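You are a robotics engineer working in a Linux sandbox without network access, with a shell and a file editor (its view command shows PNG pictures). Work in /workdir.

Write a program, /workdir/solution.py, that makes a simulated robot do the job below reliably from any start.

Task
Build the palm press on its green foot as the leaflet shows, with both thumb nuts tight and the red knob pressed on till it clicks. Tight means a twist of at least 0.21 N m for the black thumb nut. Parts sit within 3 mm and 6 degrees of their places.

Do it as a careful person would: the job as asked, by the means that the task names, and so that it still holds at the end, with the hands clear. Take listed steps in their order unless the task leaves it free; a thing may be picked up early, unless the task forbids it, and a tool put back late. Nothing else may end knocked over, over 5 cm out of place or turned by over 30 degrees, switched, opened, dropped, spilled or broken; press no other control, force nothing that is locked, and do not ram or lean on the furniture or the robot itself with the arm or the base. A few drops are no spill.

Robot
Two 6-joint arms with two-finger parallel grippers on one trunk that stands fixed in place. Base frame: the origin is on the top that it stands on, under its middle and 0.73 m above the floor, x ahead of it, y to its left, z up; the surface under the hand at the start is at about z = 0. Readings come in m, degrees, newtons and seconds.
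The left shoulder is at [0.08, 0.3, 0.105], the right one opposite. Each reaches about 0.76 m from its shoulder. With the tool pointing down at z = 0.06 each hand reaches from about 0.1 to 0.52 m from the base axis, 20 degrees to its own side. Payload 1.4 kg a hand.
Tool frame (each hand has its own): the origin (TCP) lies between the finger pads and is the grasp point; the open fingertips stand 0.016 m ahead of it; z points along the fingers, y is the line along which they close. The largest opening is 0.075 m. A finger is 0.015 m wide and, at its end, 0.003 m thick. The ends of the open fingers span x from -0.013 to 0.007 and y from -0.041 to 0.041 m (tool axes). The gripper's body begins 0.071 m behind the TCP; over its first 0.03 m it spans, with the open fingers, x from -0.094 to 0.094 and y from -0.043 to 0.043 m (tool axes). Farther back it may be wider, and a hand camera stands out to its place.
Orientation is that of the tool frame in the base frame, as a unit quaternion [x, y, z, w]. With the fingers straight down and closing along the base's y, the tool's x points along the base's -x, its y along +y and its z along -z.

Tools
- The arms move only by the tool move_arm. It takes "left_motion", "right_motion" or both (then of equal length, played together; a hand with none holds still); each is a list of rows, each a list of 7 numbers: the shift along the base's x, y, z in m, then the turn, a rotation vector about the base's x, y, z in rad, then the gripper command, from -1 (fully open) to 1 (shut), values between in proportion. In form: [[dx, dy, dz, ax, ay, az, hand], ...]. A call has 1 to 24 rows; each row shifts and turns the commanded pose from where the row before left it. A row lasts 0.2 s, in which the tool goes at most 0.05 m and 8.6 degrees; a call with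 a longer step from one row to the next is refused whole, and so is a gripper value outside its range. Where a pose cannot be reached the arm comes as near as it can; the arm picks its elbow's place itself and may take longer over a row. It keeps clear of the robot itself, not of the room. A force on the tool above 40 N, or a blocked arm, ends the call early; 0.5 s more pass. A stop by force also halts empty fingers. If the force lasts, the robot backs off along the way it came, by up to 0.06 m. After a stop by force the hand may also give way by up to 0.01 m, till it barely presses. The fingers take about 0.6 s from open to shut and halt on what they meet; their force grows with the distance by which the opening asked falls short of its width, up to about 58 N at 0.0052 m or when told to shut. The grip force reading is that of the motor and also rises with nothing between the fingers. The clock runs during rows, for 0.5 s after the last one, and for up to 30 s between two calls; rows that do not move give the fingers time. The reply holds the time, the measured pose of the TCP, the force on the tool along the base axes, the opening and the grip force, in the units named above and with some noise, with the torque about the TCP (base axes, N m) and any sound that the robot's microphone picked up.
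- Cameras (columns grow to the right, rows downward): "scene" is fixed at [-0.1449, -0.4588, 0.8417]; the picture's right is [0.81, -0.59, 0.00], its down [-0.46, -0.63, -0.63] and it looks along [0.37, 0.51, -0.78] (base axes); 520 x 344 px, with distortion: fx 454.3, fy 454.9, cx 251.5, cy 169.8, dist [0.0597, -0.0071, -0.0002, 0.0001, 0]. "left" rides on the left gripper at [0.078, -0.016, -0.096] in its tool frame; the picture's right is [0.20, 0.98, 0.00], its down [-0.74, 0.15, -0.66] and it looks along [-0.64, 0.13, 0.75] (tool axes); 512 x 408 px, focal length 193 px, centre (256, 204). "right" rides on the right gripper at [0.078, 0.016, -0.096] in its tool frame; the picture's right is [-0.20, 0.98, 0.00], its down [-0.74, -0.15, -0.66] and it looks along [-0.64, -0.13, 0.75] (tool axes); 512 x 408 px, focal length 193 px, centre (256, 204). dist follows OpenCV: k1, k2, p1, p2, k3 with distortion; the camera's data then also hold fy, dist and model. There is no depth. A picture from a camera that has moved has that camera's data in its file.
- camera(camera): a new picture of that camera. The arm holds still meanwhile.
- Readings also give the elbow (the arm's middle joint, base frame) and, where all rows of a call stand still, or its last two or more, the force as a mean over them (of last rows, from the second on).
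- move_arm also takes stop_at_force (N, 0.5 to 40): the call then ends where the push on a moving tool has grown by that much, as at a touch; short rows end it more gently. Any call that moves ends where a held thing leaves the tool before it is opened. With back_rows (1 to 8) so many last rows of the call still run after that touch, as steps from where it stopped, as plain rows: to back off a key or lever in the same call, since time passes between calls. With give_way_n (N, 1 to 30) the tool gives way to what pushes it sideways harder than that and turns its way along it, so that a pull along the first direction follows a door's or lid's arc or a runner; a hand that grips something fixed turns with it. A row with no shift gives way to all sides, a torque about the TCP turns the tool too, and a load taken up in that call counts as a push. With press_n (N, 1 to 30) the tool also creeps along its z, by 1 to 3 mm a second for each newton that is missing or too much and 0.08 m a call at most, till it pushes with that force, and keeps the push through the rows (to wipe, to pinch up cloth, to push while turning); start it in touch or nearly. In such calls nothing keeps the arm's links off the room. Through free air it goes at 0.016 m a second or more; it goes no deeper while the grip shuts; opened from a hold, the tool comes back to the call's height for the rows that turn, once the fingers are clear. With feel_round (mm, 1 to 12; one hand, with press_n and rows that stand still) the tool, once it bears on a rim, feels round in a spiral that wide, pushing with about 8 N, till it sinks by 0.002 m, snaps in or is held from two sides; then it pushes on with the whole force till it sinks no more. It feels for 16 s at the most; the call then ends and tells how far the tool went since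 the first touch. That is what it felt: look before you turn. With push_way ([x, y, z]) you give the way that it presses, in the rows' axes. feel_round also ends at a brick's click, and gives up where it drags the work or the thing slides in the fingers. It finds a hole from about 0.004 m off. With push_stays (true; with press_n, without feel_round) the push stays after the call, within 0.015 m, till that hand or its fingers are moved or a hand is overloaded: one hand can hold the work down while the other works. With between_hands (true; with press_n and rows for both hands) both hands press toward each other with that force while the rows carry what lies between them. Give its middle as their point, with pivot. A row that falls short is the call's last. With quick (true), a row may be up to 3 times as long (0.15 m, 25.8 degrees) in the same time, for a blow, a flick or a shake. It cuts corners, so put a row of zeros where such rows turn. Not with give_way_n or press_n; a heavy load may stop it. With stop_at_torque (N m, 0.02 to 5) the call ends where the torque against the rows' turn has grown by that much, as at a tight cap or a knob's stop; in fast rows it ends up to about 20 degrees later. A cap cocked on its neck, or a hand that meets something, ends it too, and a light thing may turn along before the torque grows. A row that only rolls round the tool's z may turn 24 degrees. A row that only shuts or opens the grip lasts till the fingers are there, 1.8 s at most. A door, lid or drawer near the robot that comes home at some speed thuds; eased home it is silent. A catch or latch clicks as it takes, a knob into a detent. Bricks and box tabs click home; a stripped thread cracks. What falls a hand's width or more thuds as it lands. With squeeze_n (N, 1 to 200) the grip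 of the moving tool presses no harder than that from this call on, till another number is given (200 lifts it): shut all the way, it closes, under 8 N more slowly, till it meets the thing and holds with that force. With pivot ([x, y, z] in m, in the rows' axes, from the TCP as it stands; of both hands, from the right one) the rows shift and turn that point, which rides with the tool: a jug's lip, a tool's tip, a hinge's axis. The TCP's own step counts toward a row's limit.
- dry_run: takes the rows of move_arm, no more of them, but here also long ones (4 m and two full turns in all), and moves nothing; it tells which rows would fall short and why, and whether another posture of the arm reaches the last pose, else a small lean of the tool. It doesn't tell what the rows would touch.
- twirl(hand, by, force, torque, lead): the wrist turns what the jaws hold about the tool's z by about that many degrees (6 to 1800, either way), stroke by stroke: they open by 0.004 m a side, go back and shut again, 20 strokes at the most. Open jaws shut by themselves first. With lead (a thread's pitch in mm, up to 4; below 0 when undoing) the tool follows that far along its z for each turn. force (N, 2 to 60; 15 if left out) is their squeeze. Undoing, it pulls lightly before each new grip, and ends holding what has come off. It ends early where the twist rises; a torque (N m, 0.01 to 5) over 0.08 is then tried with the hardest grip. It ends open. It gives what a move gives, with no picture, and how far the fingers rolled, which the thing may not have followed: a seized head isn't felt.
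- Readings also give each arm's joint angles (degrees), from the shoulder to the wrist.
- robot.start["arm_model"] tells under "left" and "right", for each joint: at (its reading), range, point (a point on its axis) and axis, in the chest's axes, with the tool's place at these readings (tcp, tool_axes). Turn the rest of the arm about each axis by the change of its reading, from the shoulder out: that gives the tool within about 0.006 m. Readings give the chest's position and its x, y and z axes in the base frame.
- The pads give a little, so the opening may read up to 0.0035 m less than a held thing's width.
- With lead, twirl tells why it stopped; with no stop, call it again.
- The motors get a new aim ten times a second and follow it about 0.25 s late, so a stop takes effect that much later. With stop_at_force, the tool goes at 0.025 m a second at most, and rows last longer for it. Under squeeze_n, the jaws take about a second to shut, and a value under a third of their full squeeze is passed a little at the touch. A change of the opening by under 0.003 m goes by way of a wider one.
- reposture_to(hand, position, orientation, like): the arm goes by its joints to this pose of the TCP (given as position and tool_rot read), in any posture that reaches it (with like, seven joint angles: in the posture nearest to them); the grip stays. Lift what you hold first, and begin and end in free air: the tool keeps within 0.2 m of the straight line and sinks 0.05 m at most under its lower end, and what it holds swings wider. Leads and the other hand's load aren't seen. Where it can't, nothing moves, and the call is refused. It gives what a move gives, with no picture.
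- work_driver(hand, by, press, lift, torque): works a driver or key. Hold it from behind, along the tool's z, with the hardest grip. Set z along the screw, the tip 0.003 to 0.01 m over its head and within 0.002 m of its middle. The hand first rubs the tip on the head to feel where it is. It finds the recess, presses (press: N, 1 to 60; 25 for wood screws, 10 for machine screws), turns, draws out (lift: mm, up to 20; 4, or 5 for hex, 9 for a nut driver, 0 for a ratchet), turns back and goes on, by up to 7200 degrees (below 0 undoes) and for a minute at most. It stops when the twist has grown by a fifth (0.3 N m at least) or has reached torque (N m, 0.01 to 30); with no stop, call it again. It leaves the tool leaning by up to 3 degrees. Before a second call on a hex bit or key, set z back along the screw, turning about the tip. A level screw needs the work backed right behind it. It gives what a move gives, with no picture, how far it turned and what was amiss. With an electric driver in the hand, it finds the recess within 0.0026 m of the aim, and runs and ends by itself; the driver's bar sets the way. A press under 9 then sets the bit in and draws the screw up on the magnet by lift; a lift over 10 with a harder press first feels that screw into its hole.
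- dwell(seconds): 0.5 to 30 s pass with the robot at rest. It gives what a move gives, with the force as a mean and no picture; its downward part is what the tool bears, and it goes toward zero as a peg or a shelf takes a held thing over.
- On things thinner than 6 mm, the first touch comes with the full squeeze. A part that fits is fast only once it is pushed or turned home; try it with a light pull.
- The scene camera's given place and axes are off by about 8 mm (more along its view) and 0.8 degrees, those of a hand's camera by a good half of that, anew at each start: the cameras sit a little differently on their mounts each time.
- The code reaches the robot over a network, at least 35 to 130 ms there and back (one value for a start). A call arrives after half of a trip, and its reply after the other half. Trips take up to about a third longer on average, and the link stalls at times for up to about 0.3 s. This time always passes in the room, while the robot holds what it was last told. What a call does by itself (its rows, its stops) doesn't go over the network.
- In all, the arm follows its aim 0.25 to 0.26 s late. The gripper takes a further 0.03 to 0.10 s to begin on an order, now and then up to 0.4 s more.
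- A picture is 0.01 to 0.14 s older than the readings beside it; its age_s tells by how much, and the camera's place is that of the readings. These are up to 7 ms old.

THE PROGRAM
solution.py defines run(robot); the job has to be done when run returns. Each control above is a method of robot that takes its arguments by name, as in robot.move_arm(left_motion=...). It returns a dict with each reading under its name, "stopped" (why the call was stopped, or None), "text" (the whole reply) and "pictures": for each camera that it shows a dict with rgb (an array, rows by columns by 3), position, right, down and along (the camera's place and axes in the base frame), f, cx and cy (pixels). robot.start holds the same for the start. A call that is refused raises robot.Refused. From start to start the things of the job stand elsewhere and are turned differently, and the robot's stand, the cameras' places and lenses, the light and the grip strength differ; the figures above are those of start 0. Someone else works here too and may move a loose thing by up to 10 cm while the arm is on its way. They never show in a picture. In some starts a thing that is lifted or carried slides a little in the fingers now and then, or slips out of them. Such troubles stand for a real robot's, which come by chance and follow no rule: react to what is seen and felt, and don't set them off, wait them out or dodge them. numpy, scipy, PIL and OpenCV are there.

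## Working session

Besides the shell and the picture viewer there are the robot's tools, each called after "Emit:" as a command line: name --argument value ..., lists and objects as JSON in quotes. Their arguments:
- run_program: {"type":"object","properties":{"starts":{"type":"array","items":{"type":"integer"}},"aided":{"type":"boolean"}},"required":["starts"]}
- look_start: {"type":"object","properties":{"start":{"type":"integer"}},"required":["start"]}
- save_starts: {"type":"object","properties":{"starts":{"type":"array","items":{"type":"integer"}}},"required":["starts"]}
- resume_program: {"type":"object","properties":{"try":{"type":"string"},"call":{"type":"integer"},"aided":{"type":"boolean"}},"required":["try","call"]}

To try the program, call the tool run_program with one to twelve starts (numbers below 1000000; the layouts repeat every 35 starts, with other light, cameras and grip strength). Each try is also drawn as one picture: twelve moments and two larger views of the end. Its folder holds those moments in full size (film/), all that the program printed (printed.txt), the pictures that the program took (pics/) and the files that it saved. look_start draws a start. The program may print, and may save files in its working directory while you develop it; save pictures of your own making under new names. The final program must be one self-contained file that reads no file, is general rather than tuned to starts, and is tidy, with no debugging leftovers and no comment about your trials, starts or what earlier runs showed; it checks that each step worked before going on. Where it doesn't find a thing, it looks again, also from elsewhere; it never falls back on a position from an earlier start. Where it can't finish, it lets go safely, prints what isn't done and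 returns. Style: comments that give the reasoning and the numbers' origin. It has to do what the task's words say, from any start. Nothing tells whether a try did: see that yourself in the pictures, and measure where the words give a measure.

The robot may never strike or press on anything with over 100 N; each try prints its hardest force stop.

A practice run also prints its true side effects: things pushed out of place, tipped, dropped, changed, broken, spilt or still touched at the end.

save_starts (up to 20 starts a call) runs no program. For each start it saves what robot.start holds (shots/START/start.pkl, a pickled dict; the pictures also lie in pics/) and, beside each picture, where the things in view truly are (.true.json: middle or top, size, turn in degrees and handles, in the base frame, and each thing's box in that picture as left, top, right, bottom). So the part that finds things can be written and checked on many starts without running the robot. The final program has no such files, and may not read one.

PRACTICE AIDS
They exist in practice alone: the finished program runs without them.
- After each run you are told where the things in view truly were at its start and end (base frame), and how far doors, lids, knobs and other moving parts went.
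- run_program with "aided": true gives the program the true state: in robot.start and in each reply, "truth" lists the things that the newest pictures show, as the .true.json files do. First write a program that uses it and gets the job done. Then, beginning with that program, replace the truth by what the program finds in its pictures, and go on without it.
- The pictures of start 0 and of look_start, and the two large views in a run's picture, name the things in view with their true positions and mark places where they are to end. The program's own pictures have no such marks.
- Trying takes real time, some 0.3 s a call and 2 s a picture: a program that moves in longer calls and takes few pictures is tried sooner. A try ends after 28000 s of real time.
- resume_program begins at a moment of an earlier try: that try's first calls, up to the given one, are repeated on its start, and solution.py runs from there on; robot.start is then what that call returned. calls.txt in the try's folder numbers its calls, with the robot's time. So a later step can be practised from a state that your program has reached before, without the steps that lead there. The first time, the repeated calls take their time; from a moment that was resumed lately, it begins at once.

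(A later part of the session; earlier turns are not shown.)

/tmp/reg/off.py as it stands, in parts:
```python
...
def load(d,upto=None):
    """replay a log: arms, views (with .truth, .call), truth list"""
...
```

Emit:
run_program --starts '[245,246,247,248,249,250,251,252,253,254,255,256]'

```text
start 245: the program ran to its end; ended at 1105 s after 631 calls; force stops 0; side effects: none; picture: runs/040_start245/film.png
truly, at the start (base frame, m): brass nest die middle [0.156, 0.156, 0.01], turned -42.0 degrees; spacer sleeve middle [0.441, -0.005, 0.038], turned -143.0 degrees; green press bridge middle [0.394, -0.103, 0.012], turned 0.0 degrees; steel ram middle [0.297, -0.194, 0.051], turned -107.0 degrees; black thumb nut middle [0.175, -0.104, 0.008], turned 48.0 degrees; red palm knob middle [0.247, -0.309, 0.016], turned 94.0 degrees; big plunger middle [0.387, 0.283, 0.016], turned -60.0 degrees; short steel spring coils middle [0.387, 0.327, 0.016], slid to 0.0 (shut 0.0, open 0.007); big plunger middle [0.349, 0.283, 0.016], turned -130.0 degrees; ram holder middle [0.38, -0.255, 0.019], turned -90.0 degrees; short steel spring middle [0.387, 0.327, 0.009], turned 90.0 degrees; short steel spring coils middle [0.349, 0.327, 0.016], slid to 0.0 (shut 0.0, open 0.007); short steel spring middle [0.349, 0.327, 0.009], turned 90.0 degrees; spring and plunger holder middle [0.33, 0.305, 0.006], turned -90.0 degrees; big plunger middle [0.311, 0.283, 0.016], turned 160.0 degrees; short steel spring coils middle [0.311, 0.327, 0.016], slid to 0.0 (shut 0.0, open 0.007)
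truly, at the end (base frame, m): brass nest die middle [0.28, -0.04, 0.02], turned -141.0 degrees; spacer sleeve middle [0.28, 0.01, 0.056], turned 126.0 degrees; green press bridge middle [0.281, -0.04, 0.105], turned 90.0 degrees; return spring middle [0.28, -0.041, 0.116], turned 97.0 degrees; steel ram middle [0.28, -0.04, 0.106], turned -85.0 degrees; black thumb nut middle [0.28, 0.01, 0.116], turned -126.0 degrees; black thumb nut middle [0.28, -0.09, 0.116], turned 41.0 degrees; red palm knob middle [0.28, -0.04, 0.162], turned 116.0 degrees; big plunger middle [0.311, 0.283, 0.016], turned 160.0 degrees; big plunger middle [0.349, 0.283, 0.016], turned -130.0 degrees; big plunger middle [0.273, 0.283, 0.016], turned 90.0 degrees; big plunger middle [0.387, 0.283, 0.016], turned -60.0 degrees; spring and plunger holder middle [0.33, 0.305, 0.006], turned -90.0 degrees; ram holder middle [0.38, -0.255, 0.019], turned -90.0 degrees; return spring coils middle [0.28, -0.041, 0.13], slid to 0.0012 (shut 0.0, open 0.014); set of cord locks leaflet middle [0.544, 0.5, 0.133], turned -90.0 degrees
truly, parts that move: short steel spring coils slides from 0 (shut) to 7 (open) mm: 0 at the start, 0 to 0 on the way, 0 at the end; return spring coils slides from 0 (shut) to 14 (open) mm: 0 at the start, 0 to 3.3 on the way, 1.2 at the end
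the knob does not go in
The press is built, both nuts are tight and the knob has clicked.

start 246: the program ran to its end; ended at 1100 s after 591 calls; force stops 0; side effects: none; picture: runs/040_start246/film.png
truly, at the start (base frame, m): brass nest die middle [0.366, 0.085, 0.01], turned 47.0 degrees; spacer sleeve middle [0.144, 0.042, 0.038], turned -66.0 degrees; spacer sleeve middle [0.124, 0.106, 0.038], turned -23.0 degrees; green press bridge middle [0.184, -0.149, 0.012], turned -107.0 degrees; steel ram middle [0.316, -0.026, 0.051], turned -81.0 degrees; black thumb nut middle [0.378, 0.241, 0.008], turned 60.0 degrees; black thumb nut middle [0.332, 0.145, 0.008], turned -8.0 degrees; red palm knob middle [0.208, -0.005, 0.016], turned -171.0 degrees; big plunger middle [0.337, 0.433, 0.016], turned -60.0 degrees; big plunger middle [0.299, 0.433, 0.016], turned -130.0 degrees; short steel spring coils middle [0.337, 0.477, 0.016], slid to 0.0 (shut 0.0, open 0.007); big plunger middle [0.261, 0.433, 0.016], turned 160.0 degrees; short steel spring middle [0.337, 0.477, 0.009], turned 90.0 degrees; spring and plunger holder middle [0.28, 0.455, 0.006], turned -90.0 degrees; ram holder middle [0.33, -0.105, 0.019], turned -90.0 degrees; big plunger middle [0.223, 0.433, 0.016], turned 90.0 degrees
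truly, at the end (base frame, m): brass nest die middle [0.23, 0.11, 0.02], turned -4.0 degrees; spacer sleeve middle [0.23, 0.06, 0.056], turned -76.0 degrees; spacer sleeve middle [0.23, 0.16, 0.055], turned -31.0 degrees; green press bridge middle [0.23, 0.11, 0.105], turned -90.0 degrees; return spring middle [0.23, 0.11, 0.116], turned 94.0 degrees; steel ram middle [0.23, 0.11, 0.106], turned -62.0 degrees; black thumb nut middle [0.23, 0.06, 0.116], turned -14.0 degrees; black thumb nut middle [0.23, 0.16, 0.116], turned -18.0 degrees; red palm knob middle [0.23, 0.11, 0.162], turned -156.0 degrees; return spring coils middle [0.23, 0.11, 0.13], slid to 0.0012 (shut 0.0, open 0.014); big plunger middle [0.299, 0.433, 0.016], turned -130.0 degrees; big plunger middle [0.337, 0.433, 0.016], turned -60.0 degrees; big plunger middle [0.261, 0.433, 0.016], turned 160.0 degrees; big plunger middle [0.223, 0.433, 0.016], turned 90.0 degrees; spring and plunger holder middle [0.28, 0.455, 0.006], turned -90.0 degrees; ram holder middle [0.33, -0.105, 0.019], turned -90.0 degrees
truly, parts that move: short steel spring coils slides from 0 (shut) to 7 (open) mm: 0 at the start, 0 to 0 on the way, 0 at the end; return spring coils slides from 0 (shut) to 14 (open) mm: 0 at the start, 0 to 4.1 on the way, 1.2 at the end
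the knob is not where it was expected
The press is built, both nuts are tight and the knob has clicked.

start 247: the program ran to its end; ended at 1255 s after 715 calls; force stops 0; side effects: none; picture: runs/040_start247/film.png
truly, at the start (base frame, m): brass nest die middle [0.446, 0.204, 0.01], turned 62.0 degrees; spacer sleeve middle [0.216, 0.094, 0.038], turned 55.0 degrees; spacer sleeve middle [0.394, 0.349, 0.038], turned -110.0 degrees; green press bridge middle [0.254, -0.248, 0.012], turned 114.0 degrees; return spring middle [0.378, 0.112, 0.008], turned 163.0 degrees; steel ram middle [0.451, 0.093, 0.051], turned -101.0 degrees; black thumb nut middle [0.354, -0.022, 0.008], turned -138.0 degrees; black thumb nut middle [0.231, 0.364, 0.008], turned -104.0 degrees; red palm knob middle [0.244, -0.033, 0.016], turned -18.0 degrees; big plunger middle [0.387, 0.433, 0.016], turned -60.0 degrees; big plunger middle [0.349, 0.433, 0.016], turned -130.0 degrees; big plunger middle [0.311, 0.433, 0.016], turned 160.0 degrees; return spring coils middle [0.378, 0.112, 0.023], slid to 0.0 (shut 0.0, open 0.014); spring and plunger holder middle [0.33, 0.455, 0.006], turned -90.0 degrees; short steel spring coils middle [0.387, 0.477, 0.016], slid to 0.0 (shut 0.0, open 0.007); big plunger middle [0.273, 0.433, 0.016], turned 90.0 degrees
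truly, at the end (base frame, m): brass nest die middle [0.279, 0.11, 0.02], turned -11.0 degrees; spacer sleeve middle [0.28, 0.059, 0.056], turned 45.0 degrees; spacer sleeve middle [0.28, 0.16, 0.056], turned 7.0 degrees; green press bridge middle [0.28, 0.109, 0.105], turned -90.0 degrees; return spring middle [0.28, 0.108, 0.116], turned 144.0 degrees; steel ram middle [0.28, 0.11, 0.106], turned -164.0 degrees; black thumb nut middle [0.28, 0.06, 0.116], turned 145.0 degrees; black thumb nut middle [0.28, 0.16, 0.116], turned -131.0 degrees; red palm knob middle [0.28, 0.11, 0.162], turned 3.0 degrees; return spring coils middle [0.28, 0.108, 0.13], slid to 0.0012 (shut 0.0, open 0.014); big plunger middle [0.311, 0.433, 0.016], turned 160.0 degrees; big plunger middle [0.349, 0.433, 0.016], turned -130.0 degrees; big plunger middle [0.273, 0.433, 0.016], turned 90.0 degrees; big plunger middle [0.387, 0.433, 0.016], turned -60.0 degrees; spring and plunger holder middle [0.33, 0.455, 0.006], turned -90.0 degrees; ram holder middle [0.38, -0.105, 0.019], turned -90.0 degrees
truly, parts that move: return spring coils slides from 0 (shut) to 14 (open) mm: 0 at the start, 0 to 3.8 on the way, 1.2 at the end; short steel spring coils slides from 0 (shut) to 7 (open) mm: 0 at the start, 0 to 0 on the way, 0 at the end
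the die is not where it was expected
left arm: stopped in row 10 (left hand): the held thing left the tool; the commanded pose is now the measured one
the sleeve has slipped out of the fingers
left arm: stopped in row 17 (left hand): the held thing left the tool; the commanded pose is now the measured one
the ram has slipped out of the fingers
the spring stands loose and may have been knocked
The press is built, both nuts are tight and the knob has clicked.

start 248: the program ran to its end; ended at 1048 s after 589 calls; force stops 0; side effects: none; picture: runs/040_start248/film.png
truly, at the start (base frame, m): brass nest die middle [0.167, -0.069, 0.01], turned 137.0 degrees; spacer sleeve middle [0.386, -0.042, 0.038], turned 96.0 degrees; spacer sleeve middle [0.456, 0.336, 0.038], turned -4.0 degrees; green press bridge middle [0.248, -0.224, 0.012], turned 176.0 degrees; return spring middle [0.307, -0.16, 0.008], turned -37.0 degrees; steel ram middle [0.368, 0.137, 0.051], turned 127.0 degrees; black thumb nut middle [0.253, -0.092, 0.008], turned 121.0 degrees; black thumb nut middle [0.315, -0.101, 0.008], turned 174.0 degrees; red palm knob middle [0.431, 0.042, 0.016], turned -89.0 degrees; big plunger middle [0.387, 0.383, 0.016], turned -60.0 degrees; big plunger middle [0.349, 0.383, 0.016], turned -130.0 degrees; big plunger middle [0.311, 0.383, 0.016], turned 160.0 degrees; short steel spring coils middle [0.387, 0.427, 0.016], slid to 0.0 (shut 0.0, open 0.007); spring and plunger holder middle [0.33, 0.405, 0.006], turned -90.0 degrees; short steel spring middle [0.387, 0.427, 0.009], turned 90.0 degrees; short steel spring coils middle [0.349, 0.427, 0.016], slid to 0.0 (shut 0.0, open 0.007)
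truly, at the end (base frame, m): brass nest die middle [0.28, 0.06, 0.02], turned -40.0 degrees; spacer sleeve middle [0.28, 0.01, 0.055], turned 116.0 degrees; spacer sleeve middle [0.28, 0.109, 0.056], turned -34.0 degrees; green press bridge middle [0.28, 0.061, 0.105], turned -90.0 degrees; return spring middle [0.28, 0.061, 0.116], turned -7.0 degrees; steel ram middle [0.28, 0.061, 0.106], turned 108.0 degrees; black thumb nut middle [0.28, 0.01, 0.116], turned 103.0 degrees; black thumb nut middle [0.28, 0.11, 0.116], turned 170.0 degrees; red palm knob middle [0.28, 0.061, 0.162], turned -79.0 degrees; return spring coils middle [0.28, 0.061, 0.13], slid to 0.0012 (shut 0.0, open 0.014); big plunger middle [0.311, 0.383, 0.016], turned 160.0 degrees; big plunger middle [0.349, 0.383, 0.016], turned -130.0 degrees; big plunger middle [0.273, 0.383, 0.016], turned 90.0 degrees; big plunger middle [0.387, 0.383, 0.016], turned -60.0 degrees; spring and plunger holder middle [0.33, 0.405, 0.006], turned -90.0 degrees; ram holder middle [0.38, -0.155, 0.019], turned -90.0 degrees
truly, parts that move: short steel spring coils slides from 0 (shut) to 7 (open) mm: 0 at the start, 0 to 0 on the way, 0 at the end; return spring coils slides from 0 (shut) to 14 (open) mm: 0 at the start, 0 to 3 on the way, 1.2 at the end
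The press is built, both nuts are tight and the knob has clicked.

start 249: the program ran to its end; ended at 1146 s after 621 calls; force stops 0; side effects: none; picture: runs/040_start249/film.png
truly, at the start (base frame, m): brass nest die middle [0.331, 0.111, 0.01], turned 80.0 degrees; spacer sleeve middle [0.137, 0.055, 0.038], turned -13.0 degrees; spacer sleeve middle [0.338, -0.038, 0.038], turned 123.0 degrees; green press bridge middle [0.167, -0.037, 0.012], turned 150.0 degrees; return spring middle [0.416, -0.016, 0.008], turned 169.0 degrees; steel ram middle [0.309, -0.211, 0.051], turned -11.0 degrees; black thumb nut middle [0.101, 0.13, 0.008], turned -95.0 degrees; black thumb nut middle [0.481, 0.263, 0.008], turned -14.0 degrees; red palm knob middle [0.252, -0.192, 0.016], turned 175.0 degrees; big plunger middle [0.387, 0.333, 0.016], turned -60.0 degrees; big plunger middle [0.349, 0.333, 0.016], turned -130.0 degrees; short steel spring coils middle [0.387, 0.377, 0.016], slid to 0.0 (shut 0.0, open 0.007); short steel spring middle [0.387, 0.377, 0.009], turned 90.0 degrees; big plunger middle [0.311, 0.333, 0.016], turned 160.0 degrees; short steel spring coils middle [0.349, 0.377, 0.016], slid to 0.0 (shut 0.0, open 0.007); ram holder middle [0.38, -0.205, 0.019], turned -90.0 degrees
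truly, at the end (base frame, m): brass nest die middle [0.281, 0.01, 0.02], turned 114.0 degrees; spacer sleeve middle [0.28, 0.061, 0.056], turned 18.0 degrees; spacer sleeve middle [0.28, -0.04, 0.056], turned 128.0 degrees; green press bridge middle [0.28, 0.01, 0.105], turned 90.0 degrees; return spring middle [0.28, 0.01, 0.116], turned 177.0 degrees; steel ram middle [0.28, 0.01, 0.106], turned 28.0 degrees; black thumb nut middle [0.28, 0.06, 0.116], turned -138.0 degrees; black thumb nut middle [0.28, -0.04, 0.116], turned -102.0 degrees; red palm knob middle [0.28, 0.01, 0.162], turned -175.0 degrees; big plunger middle [0.311, 0.333, 0.016], turned 160.0 degrees; big plunger middle [0.349, 0.333, 0.016], turned -130.0 degrees; big plunger middle [0.273, 0.333, 0.016], turned 90.0 degrees; big plunger middle [0.387, 0.333, 0.016], turned -60.0 degrees; spring and plunger holder middle [0.33, 0.355, 0.006], turned -90.0 degrees; ram holder middle [0.38, -0.205, 0.019], turned -90.0 degrees; return spring coils middle [0.28, 0.01, 0.13], slid to 0.0012 (shut 0.0, open 0.014)
truly, parts that move: short steel spring coils slides from 0 (shut) to 7 (open) mm: 0 at the start, 0 to 0 on the way, 0 at the end; return spring coils slides from 0 (shut) to 14 (open) mm: 0 at the start, 0 to 4.5 on the way, 1.2 at the end
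the die is not where it was expected
The press is built, both nuts are tight and the knob has clicked.

start 250: the program ran to its end; ended at 1087 s after 606 calls; force stops 0; side effects: none; picture: runs/040_start250/film.png
truly, at the start (base frame, m): brass nest die middle [0.137, 0.132, 0.01], turned 138.0 degrees; spacer sleeve middle [0.333, 0.016, 0.038], turned 108.0 degrees; spacer sleeve middle [0.241, 0.266, 0.038], turned -156.0 degrees; green press bridge middle [0.235, -0.317, 0.012], turned 109.0 degrees; steel ram middle [0.088, -0.023, 0.051], turned 20.0 degrees; black thumb nut middle [0.166, 0.058, 0.008], turned -41.0 degrees; red palm knob middle [0.248, -0.15, 0.016], turned 45.0 degrees; big plunger middle [0.337, 0.383, 0.016], turned -60.0 degrees; big plunger middle [0.299, 0.383, 0.016], turned -130.0 degrees; short steel spring coils middle [0.337, 0.427, 0.016], slid to 0.0 (shut 0.0, open 0.007); short steel spring middle [0.337, 0.427, 0.009], turned 90.0 degrees; ram holder middle [0.33, -0.155, 0.019], turned -90.0 degrees; big plunger middle [0.261, 0.383, 0.016], turned 160.0 degrees; short steel spring coils middle [0.299, 0.427, 0.016], slid to 0.0 (shut 0.0, open 0.007); spring and plunger holder middle [0.28, 0.405, 0.006], turned -90.0 degrees; short steel spring middle [0.299, 0.427, 0.009], turned 90.0 degrees
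truly, at the end (base frame, m): spacer sleeve middle [0.23, 0.01, 0.056], turned 130.0 degrees; green press bridge middle [0.23, 0.06, 0.105], turned -90.0 degrees; return spring middle [0.231, 0.06, 0.116], turned -71.0 degrees; steel ram middle [0.23, 0.06, 0.106], turned 1.0 degrees; black thumb nut middle [0.23, 0.01, 0.116], turned 174.0 degrees; black thumb nut middle [0.23, 0.11, 0.116], turned -135.0 degrees; red palm knob middle [0.23, 0.06, 0.162], turned 67.0 degrees; big plunger middle [0.337, 0.383, 0.016], turned -60.0 degrees; big plunger middle [0.299, 0.383, 0.016], turned -130.0 degrees; return spring coils middle [0.231, 0.06, 0.13], slid to 0.0012 (shut 0.0, open 0.014); big plunger middle [0.261, 0.383, 0.016], turned 160.0 degrees; big plunger middle [0.223, 0.383, 0.016], turned 90.0 degrees; spring and plunger holder middle [0.28, 0.405, 0.006], turned -90.0 degrees; ram holder middle [0.33, -0.155, 0.019], turned -90.0 degrees; set of cord locks leaflet middle [0.494, 0.6, 0.133], turned -90.0 degrees
truly, parts that move: short steel spring coils slides from 0 (shut) to 7 (open) mm: 0 at the start, 0 to 0 on the way, 0 at the end; return spring coils slides from 0 (shut) to 14 (open) mm: 0 at the start, 0 to 2.6 on the way, 1.2 at the end
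The press is built, both nuts are tight and the knob has clicked.

start 251: the program ran to its end; ended at 1093 s after 611 calls; force stops 0; side effects: none; picture: runs/040_start251/film.png
truly, at the start (base frame, m): brass nest die middle [0.424, 0.183, 0.01], turned -109.0 degrees; spacer sleeve middle [0.217, -0.031, 0.038], turned -140.0 degrees; spacer sleeve middle [0.427, 0.049, 0.038], turned -7.0 degrees; green press bridge middle [0.264, -0.184, 0.012], turned 165.0 degrees; return spring middle [0.167, 0.079, 0.008], turned 49.0 degrees; steel ram middle [0.349, 0.135, 0.051], turned -139.0 degrees; black thumb nut middle [0.23, 0.217, 0.008], turned -117.0 degrees; black thumb nut middle [0.355, 0.199, 0.008], turned 28.0 degrees; red palm knob middle [0.26, -0.28, 0.016], turned -120.0 degrees; big plunger middle [0.387, 0.333, 0.016], turned -60.0 degrees; big plunger middle [0.349, 0.333, 0.016], turned -130.0 degrees; short steel spring coils middle [0.387, 0.377, 0.016], slid to 0.0 (shut 0.0, open 0.007); short steel spring middle [0.387, 0.377, 0.009], turned 90.0 degrees; big plunger middle [0.311, 0.333, 0.016], turned 160.0 degrees; ram holder middle [0.38, -0.205, 0.019], turned -90.0 degrees; short steel spring coils middle [0.349, 0.377, 0.016], slid to 0.0 (shut 0.0, open 0.007)
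truly, at the end (base frame, m): brass nest die middle [0.279, 0.01, 0.02], turned -30.0 degrees; spacer sleeve middle [0.28, 0.059, 0.056], turned -142.0 degrees; spacer sleeve middle [0.28, -0.04, 0.056], turned 1.0 degrees; green press bridge middle [0.28, 0.01, 0.105], turned -90.0 degrees; return spring middle [0.279, 0.01, 0.116], turned 0.0 degrees; steel ram middle [0.281, 0.01, 0.106], turned -161.0 degrees; black thumb nut middle [0.28, -0.04, 0.116], turned 176.0 degrees; black thumb nut middle [0.28, 0.06, 0.116], turned -172.0 degrees; red palm knob middle [0.281, 0.01, 0.162], turned -29.0 degrees; big plunger middle [0.311, 0.333, 0.016], turned 160.0 degrees; big plunger middle [0.349, 0.333, 0.016], turned -130.0 degrees; big plunger middle [0.273, 0.333, 0.016], turned 90.0 degrees; big plunger middle [0.387, 0.333, 0.016], turned -60.0 degrees; ram holder middle [0.38, -0.205, 0.019], turned -90.0 degrees; spring and plunger holder middle [0.33, 0.355, 0.006], turned -90.0 degrees; return spring coils middle [0.279, 0.01, 0.13], slid to 0.0012 (shut 0.0, open 0.014)
truly, parts that move: short steel spring coils slides from 0 (shut) to 7 (open) mm: 0 at the start, 0 to 0 on the way, 0 at the end; return spring coils slides from 0 (shut) to 14 (open) mm: 0 at the start, 0 to 4.5 on the way, 1.2 at the end
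the nut is not where it was expected
The press is built, both nuts are tight and the knob has clicked.

start 252: the program ran to its end; ended at 1431 s after 888 calls; force stops 0; side effects: none; picture: runs/040_start252/film.png
truly, at the start (base frame, m): brass nest die middle [0.284, -0.155, 0.01], turned -115.0 degrees; spacer sleeve middle [0.301, 0.087, 0.038], turned -129.0 degrees; spacer sleeve middle [0.21, 0.139, 0.038], turned -89.0 degrees; green press bridge middle [0.372, -0.359, 0.012], turned 178.0 degrees; return spring middle [0.37, -0.07, 0.008], turned -101.0 degrees; steel ram middle [0.382, -0.124, 0.051], turned -131.0 degrees; black thumb nut middle [0.178, -0.025, 0.008], turned -109.0 degrees; black thumb nut middle [0.388, 0.17, 0.008], turned 143.0 degrees; red palm knob middle [0.136, -0.186, 0.016], turned 68.0 degrees; big plunger middle [0.387, 0.283, 0.016], turned -60.0 degrees; short steel spring coils middle [0.387, 0.327, 0.016], slid to 0.0 (shut 0.0, open 0.007); ram holder middle [0.38, -0.255, 0.019], turned -90.0 degrees; big plunger middle [0.349, 0.283, 0.016], turned -130.0 degrees; short steel spring middle [0.387, 0.327, 0.009], turned 90.0 degrees; short steel spring coils middle [0.349, 0.327, 0.016], slid to 0.0 (shut 0.0, open 0.007); short steel spring middle [0.349, 0.327, 0.009], turned 90.0 degrees
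truly, at the end (base frame, m): brass nest die middle [0.28, -0.041, 0.02], turned -28.0 degrees; spacer sleeve middle [0.281, -0.09, 0.055], turned -142.0 degrees; spacer sleeve middle [0.28, 0.01, 0.056], turned -102.0 degrees; green press bridge middle [0.28, -0.041, 0.105], turned -90.0 degrees; black thumb nut middle [0.28, -0.09, 0.116], turned -131.0 degrees; black thumb nut middle [0.28, 0.01, 0.116], turned 81.0 degrees; red palm knob middle [0.28, -0.041, 0.162], turned 4.0 degrees; ram holder middle [0.38, -0.255, 0.019], turned -90.0 degrees; big plunger middle [0.311, 0.283, 0.016], turned 160.0 degrees; big plunger middle [0.273, 0.283, 0.016], turned 90.0 degrees; big plunger middle [0.349, 0.283, 0.016], turned -130.0 degrees; big plunger middle [0.387, 0.283, 0.016], turned -60.0 degrees; spring and plunger holder middle [0.33, 0.305, 0.006], turned -90.0 degrees; set of cord locks leaflet middle [0.544, 0.5, 0.133], turned -90.0 degrees; palm press leaflet middle [0.553, -0.062, 0.133], turned -95.0 degrees
truly, parts that move: short steel spring coils slides from 0 (shut) to 7 (open) mm: 0 at the start, 0 to 0 on the way, 0 at the end; return spring coils slides from 0 (shut) to 14 (open) mm: 0 at the start, 0 to 2.9 on the way, 1.2 at the end
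the nut does not go in
left arm: stopped in row 16 (left hand): the held thing left the tool; the commanded pose is now the measured one
the nut has slipped out of the fingers
the knob does not go in
the knob does not go in
The press is built, both nuts are tight and the knob has clicked.

start 253: the program ran to its end; ended at 989 s after 537 calls; force stops 0; side effects: none; picture: runs/040_start253/film.png
truly, at the start (base frame, m): brass nest die middle [0.373, 0.118, 0.01], turned 60.0 degrees; spacer sleeve middle [0.205, 0.373, 0.038], turned 146.0 degrees; spacer sleeve middle [0.268, 0.157, 0.038], turned 159.0 degrees; green press bridge middle [0.118, 0.091, 0.012], turned -113.0 degrees; steel ram middle [0.394, -0.022, 0.051], turned -61.0 degrees; black thumb nut middle [0.401, 0.265, 0.008], turned -53.0 degrees; black thumb nut middle [0.275, 0.322, 0.008], turned -102.0 degrees; red palm knob middle [0.336, -0.179, 0.016], turned -42.0 degrees; big plunger middle [0.387, 0.383, 0.016], turned -60.0 degrees; big plunger middle [0.349, 0.383, 0.016], turned -130.0 degrees; big plunger middle [0.311, 0.383, 0.016], turned 160.0 degrees; short steel spring coils middle [0.387, 0.427, 0.016], slid to 0.0 (shut 0.0, open 0.007); spring and plunger holder middle [0.33, 0.405, 0.006], turned -90.0 degrees; short steel spring middle [0.387, 0.427, 0.009], turned 90.0 degrees; short steel spring coils middle [0.349, 0.427, 0.016], slid to 0.0 (shut 0.0, open 0.007); short steel spring middle [0.349, 0.427, 0.009], turned 90.0 degrees
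truly, at the end (base frame, m): brass nest die middle [0.28, 0.06, 0.02], turned 178.0 degrees; spacer sleeve middle [0.28, 0.011, 0.055], turned 16.0 degrees; spacer sleeve middle [0.28, 0.11, 0.056], turned 158.0 degrees; green press bridge middle [0.28, 0.06, 0.105], turned -90.0 degrees; return spring middle [0.279, 0.059, 0.116], turned -59.0 degrees; steel ram middle [0.28, 0.06, 0.106], turned -41.0 degrees; black thumb nut middle [0.28, 0.01, 0.116], turned -132.0 degrees; black thumb nut middle [0.28, 0.11, 0.116], turned -118.0 degrees; red palm knob middle [0.28, 0.06, 0.162], turned -3.0 degrees; return spring coils middle [0.279, 0.059, 0.13], slid to 0.0012 (shut 0.0, open 0.014); big plunger middle [0.311, 0.383, 0.016], turned 160.0 degrees; big plunger middle [0.349, 0.383, 0.016], turned -130.0 degrees; big plunger middle [0.273, 0.383, 0.016], turned 90.0 degrees; big plunger middle [0.387, 0.383, 0.016], turned -60.0 degrees; spring and plunger holder middle [0.33, 0.405, 0.006], turned -90.0 degrees; palm press leaflet middle [0.564, 0.126, 0.133], turned -86.0 degrees
truly, parts that move: short steel spring coils slides from 0 (shut) to 7 (open) mm: 0 at the start, 0 to 0 on the way, 0 at the end; return spring coils slides from 0 (shut) to 14 (open) mm: 0 at the start, 0 to 2.2 on the way, 1.2 at the end
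The press is built, both nuts are tight and the knob has clicked.

start 254: the program ran to its end; ended at 1052 s after 598 calls; force stops 0; side effects: none; picture: runs/040_start254/film.png
truly, at the start (base frame, m): brass nest die middle [0.209, 0.186, 0.01], turned -65.0 degrees; spacer sleeve middle [0.304, 0.156, 0.038], turned 137.0 degrees; spacer sleeve middle [0.255, 0.271, 0.038], turned -145.0 degrees; green press bridge middle [0.069, 0.146, 0.012], turned -88.0 degrees; return spring middle [0.165, -0.119, 0.008], turned 40.0 degrees; steel ram middle [0.307, 0.11, 0.051], turned 0.0 degrees; black thumb nut middle [0.248, -0.096, 0.008], turned -116.0 degrees; black thumb nut middle [0.2, 0.283, 0.008], turned 47.0 degrees; red palm knob middle [0.127, 0.017, 0.016], turned 85.0 degrees; big plunger middle [0.337, 0.383, 0.016], turned -60.0 degrees; big plunger middle [0.299, 0.383, 0.016], turned -130.0 degrees; short steel spring coils middle [0.337, 0.427, 0.016], slid to 0.0 (shut 0.0, open 0.007); short steel spring middle [0.337, 0.427, 0.009], turned 90.0 degrees; ram holder middle [0.33, -0.155, 0.019], turned -90.0 degrees; big plunger middle [0.261, 0.383, 0.016], turned 160.0 degrees; short steel spring coils middle [0.299, 0.427, 0.016], slid to 0.0 (shut 0.0, open 0.007)
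truly, at the end (base frame, m): brass nest die middle [0.23, 0.06, 0.02], turned -116.0 degrees; spacer sleeve middle [0.23, 0.01, 0.056], turned 133.0 degrees; spacer sleeve middle [0.23, 0.11, 0.056], turned 135.0 degrees; green press bridge middle [0.23, 0.06, 0.105], turned -90.0 degrees; return spring middle [0.231, 0.061, 0.116], turned 59.0 degrees; steel ram middle [0.23, 0.06, 0.106], turned -10.0 degrees; black thumb nut middle [0.23, 0.01, 0.116], turned -124.0 degrees; black thumb nut middle [0.23, 0.11, 0.116], turned -111.0 degrees; red palm knob middle [0.23, 0.06, 0.162], turned 114.0 degrees; big plunger middle [0.337, 0.383, 0.016], turned -60.0 degrees; big plunger middle [0.299, 0.383, 0.016], turned -130.0 degrees; return spring coils middle [0.231, 0.061, 0.13], slid to 0.0012 (shut 0.0, open 0.014); big plunger middle [0.261, 0.383, 0.016], turned 160.0 degrees; big plunger middle [0.223, 0.383, 0.016], turned 90.0 degrees; ram holder middle [0.33, -0.155, 0.019], turned -90.0 degrees; spring and plunger holder middle [0.28, 0.405, 0.006], turned -90.0 degrees
truly, parts that move: short steel spring coils slides from 0 (shut) to 7 (open) mm: 0 at the start, 0 to 0 on the way, 0 at the end; return spring coils slides from 0 (shut) to 14 (open) mm: 0 at the start, 0 to 1.6 on the way, 1.2 at the end
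The press is built, both nuts are tight and the knob has clicked.

start 255: the program ran to its end; ended at 1088 s after 598 calls; force stops 0; side effects: none; picture: runs/040_start255/film.png
truly, at the start (base frame, m): brass nest die middle [0.273, -0.046, 0.01], turned -39.0 degrees; spacer sleeve middle [0.186, 0.145, 0.038], turned -132.0 degrees; spacer sleeve middle [0.241, 0.299, 0.038], turned 149.0 degrees; return spring middle [0.157, -0.153, 0.008], turned -176.0 degrees; steel ram middle [0.389, 0.066, 0.051], turned -84.0 degrees; black thumb nut middle [0.182, -0.02, 0.008], turned -144.0 degrees; black thumb nut middle [0.26, -0.139, 0.008], turned 48.0 degrees; red palm knob middle [0.344, -0.259, 0.016], turned -173.0 degrees; big plunger middle [0.387, 0.383, 0.016], turned -60.0 degrees; big plunger middle [0.349, 0.383, 0.016], turned -130.0 degrees; big plunger middle [0.311, 0.383, 0.016], turned 160.0 degrees; short steel spring coils middle [0.387, 0.427, 0.016], slid to 0.0 (shut 0.0, open 0.007); short steel spring middle [0.387, 0.427, 0.009], turned 90.0 degrees; spring and plunger holder middle [0.33, 0.405, 0.006], turned -90.0 degrees; short steel spring coils middle [0.349, 0.427, 0.016], slid to 0.0 (shut 0.0, open 0.007); ram holder middle [0.38, -0.155, 0.019], turned -90.0 degrees
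truly, at the end (base frame, m): brass nest die middle [0.28, 0.06, 0.02], turned 22.0 degrees; spacer sleeve middle [0.28, 0.009, 0.056], turned -151.0 degrees; spacer sleeve middle [0.28, 0.11, 0.055], turned 151.0 degrees; green press bridge middle [0.28, 0.06, 0.105], turned -90.0 degrees; return spring middle [0.28, 0.06, 0.116], turned -151.0 degrees; steel ram middle [0.28, 0.06, 0.106], turned -90.0 degrees; black thumb nut middle [0.28, 0.01, 0.116], turned -148.0 degrees; black thumb nut middle [0.28, 0.11, 0.116], turned 38.0 degrees; red palm knob middle [0.28, 0.06, 0.162], turned -119.0 degrees; return spring coils middle [0.28, 0.06, 0.13], slid to 0.0012 (shut 0.0, open 0.014); big plunger middle [0.311, 0.383, 0.016], turned 160.0 degrees; big plunger middle [0.349, 0.383, 0.016], turned -130.0 degrees; big plunger middle [0.273, 0.383, 0.016], turned 90.0 degrees; big plunger middle [0.387, 0.383, 0.016], turned -60.0 degrees; spring and plunger holder middle [0.33, 0.405, 0.006], turned -90.0 degrees; ram holder middle [0.38, -0.155, 0.019], turned -90.0 degrees
truly, parts that move: short steel spring coils slides from 0 (shut) to 7 (open) mm: 0 at the start, 0 to 0 on the way, 0 at the end; return spring coils slides from 0 (shut) to 14 (open) mm: 0 at the start, 0 to 1.5 on the way, 1.2 at the end
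The press is built, both nuts are tight and the knob has clicked.

start 256: the program ran to its end; ended at 1178 s after 665 calls; force stops 0; side effects: none; picture: runs/040_start256/film.png
truly, at the start (base frame, m): brass nest die middle [0.147, 0.18, 0.01], turned 144.0 degrees; spacer sleeve middle [0.291, 0.165, 0.038], turned -49.0 degrees; spacer sleeve middle [0.284, 0.273, 0.038], turned -147.0 degrees; green press bridge middle [0.235, -0.101, 0.012], turned 65.0 degrees; return spring middle [0.107, -0.035, 0.008], turned -79.0 degrees; steel ram middle [0.11, 0.048, 0.051], turned -74.0 degrees; black thumb nut middle [0.371, 0.217, 0.008], turned 142.0 degrees; black thumb nut middle [0.328, 0.111, 0.008], turned 133.0 degrees; red palm knob middle [0.108, -0.17, 0.016], turned 33.0 degrees; big plunger middle [0.337, 0.383, 0.016], turned -60.0 degrees; big plunger middle [0.299, 0.383, 0.016], turned -130.0 degrees; short steel spring coils middle [0.337, 0.427, 0.016], slid to 0.0 (shut 0.0, open 0.007); short steel spring middle [0.337, 0.427, 0.009], turned 90.0 degrees; ram holder middle [0.33, -0.155, 0.019], turned -90.0 degrees; big plunger middle [0.261, 0.383, 0.016], turned 160.0 degrees; short steel spring coils middle [0.299, 0.427, 0.016], slid to 0.0 (shut 0.0, open 0.007)
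truly, at the end (base frame, m): brass nest die middle [0.229, 0.06, 0.02], turned 115.0 degrees; spacer sleeve middle [0.23, 0.011, 0.055], turned -81.0 degrees; spacer sleeve middle [0.23, 0.111, 0.056], turned 174.0 degrees; green press bridge middle [0.229, 0.06, 0.105], turned 90.0 degrees; return spring middle [0.23, 0.06, 0.116], turned -180.0 degrees; steel ram middle [0.229, 0.061, 0.106], turned -54.0 degrees; black thumb nut middle [0.23, 0.01, 0.116], turned 62.0 degrees; black thumb nut middle [0.23, 0.11, 0.116], turned 97.0 degrees; red palm knob middle [0.229, 0.061, 0.162], turned 94.0 degrees; big plunger middle [0.337, 0.383, 0.016], turned -60.0 degrees; big plunger middle [0.299, 0.383, 0.016], turned -130.0 degrees; big plunger middle [0.261, 0.383, 0.016], turned 160.0 degrees; return spring coils middle [0.23, 0.06, 0.13], slid to 0.0012 (shut 0.0, open 0.014); big plunger middle [0.223, 0.383, 0.016], turned 90.0 degrees; spring and plunger holder middle [0.28, 0.405, 0.006], turned -90.0 degrees; ram holder middle [0.33, -0.155, 0.019], turned -90.0 degrees
truly, parts that move: short steel spring coils slides from 0 (shut) to 7 (open) mm: 0 at the start, 0 to 0 on the way, 0 at the end; return spring coils slides from 0 (shut) to 14 (open) mm: 0 at the start, 0 to 4.2 on the way, 1.2 at the end
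right arm: stopped in row 13 (right hand): the held thing left the tool; the commanded pose is now the measured one
the bridge has slipped out of the fingers
the knob does not go in
The press is built, both nuts are tight and the knob has clicked.
```

```bash
cd /workdir; python3 - <<'E'
import glob,json,cv2,numpy as np
tiles=[]
for d,foot in (('040_start245',(.28,-.04)),('040_start250',(.23,.06)),('040_start252',(.28,-.04)),('039_start244',(.28,.06))):
    fs=sorted(glob.glob('runs/%s/pics/*.png'%d),key=lambda f:int(f.split('/')[-1].split('_')[0]))
    fs=[f for f in fs if 'scene' not in f][36:]
    C=[]
    for i,f in enumerate(fs):
        j=json.load(open(f[:-4]+'.json')); j=j.get('camera',j) if isinstance(j.get('camera'),dict) else j
        A=np.array([j['right'],j['down'],j['along']]); p=np.array(j['position'])
        s=A@(np.r_[foot,.05]-p); u=np.array([256,204])+193*s[:2]/s[2]
        C.append((i,f,u,s[2],p))
    ok=[c for c in C if c[3]>.05 and 90<c[2][0]<420 and 70<c[2][1]<300 and c[3]<.33]
    pick=[ok[int(q*(len(ok)-1))] for q in (.2,.33,.45,.9,1)]
    row=[]
    for i,f,u,z,p in pick:
        im=cv2.imread(f); S=1.35
        t=cv2.warpAffine(im,np.array([[S,0,140-S*u[0]],[0,S,140-S*u[1]]]),(280,260),flags=cv2.INTER_CUBIC)
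        cv2.putText(t,d[-3:]+' '+f.split('/')[-1][:3],(3,14),0,.5,(0,255,255),1); row.append(t)
    tiles.append(np.hstack(row))
cv2.imwrite('tmp/check040.png',np.vstack(tiles))
E
```

```text
(no output)
```

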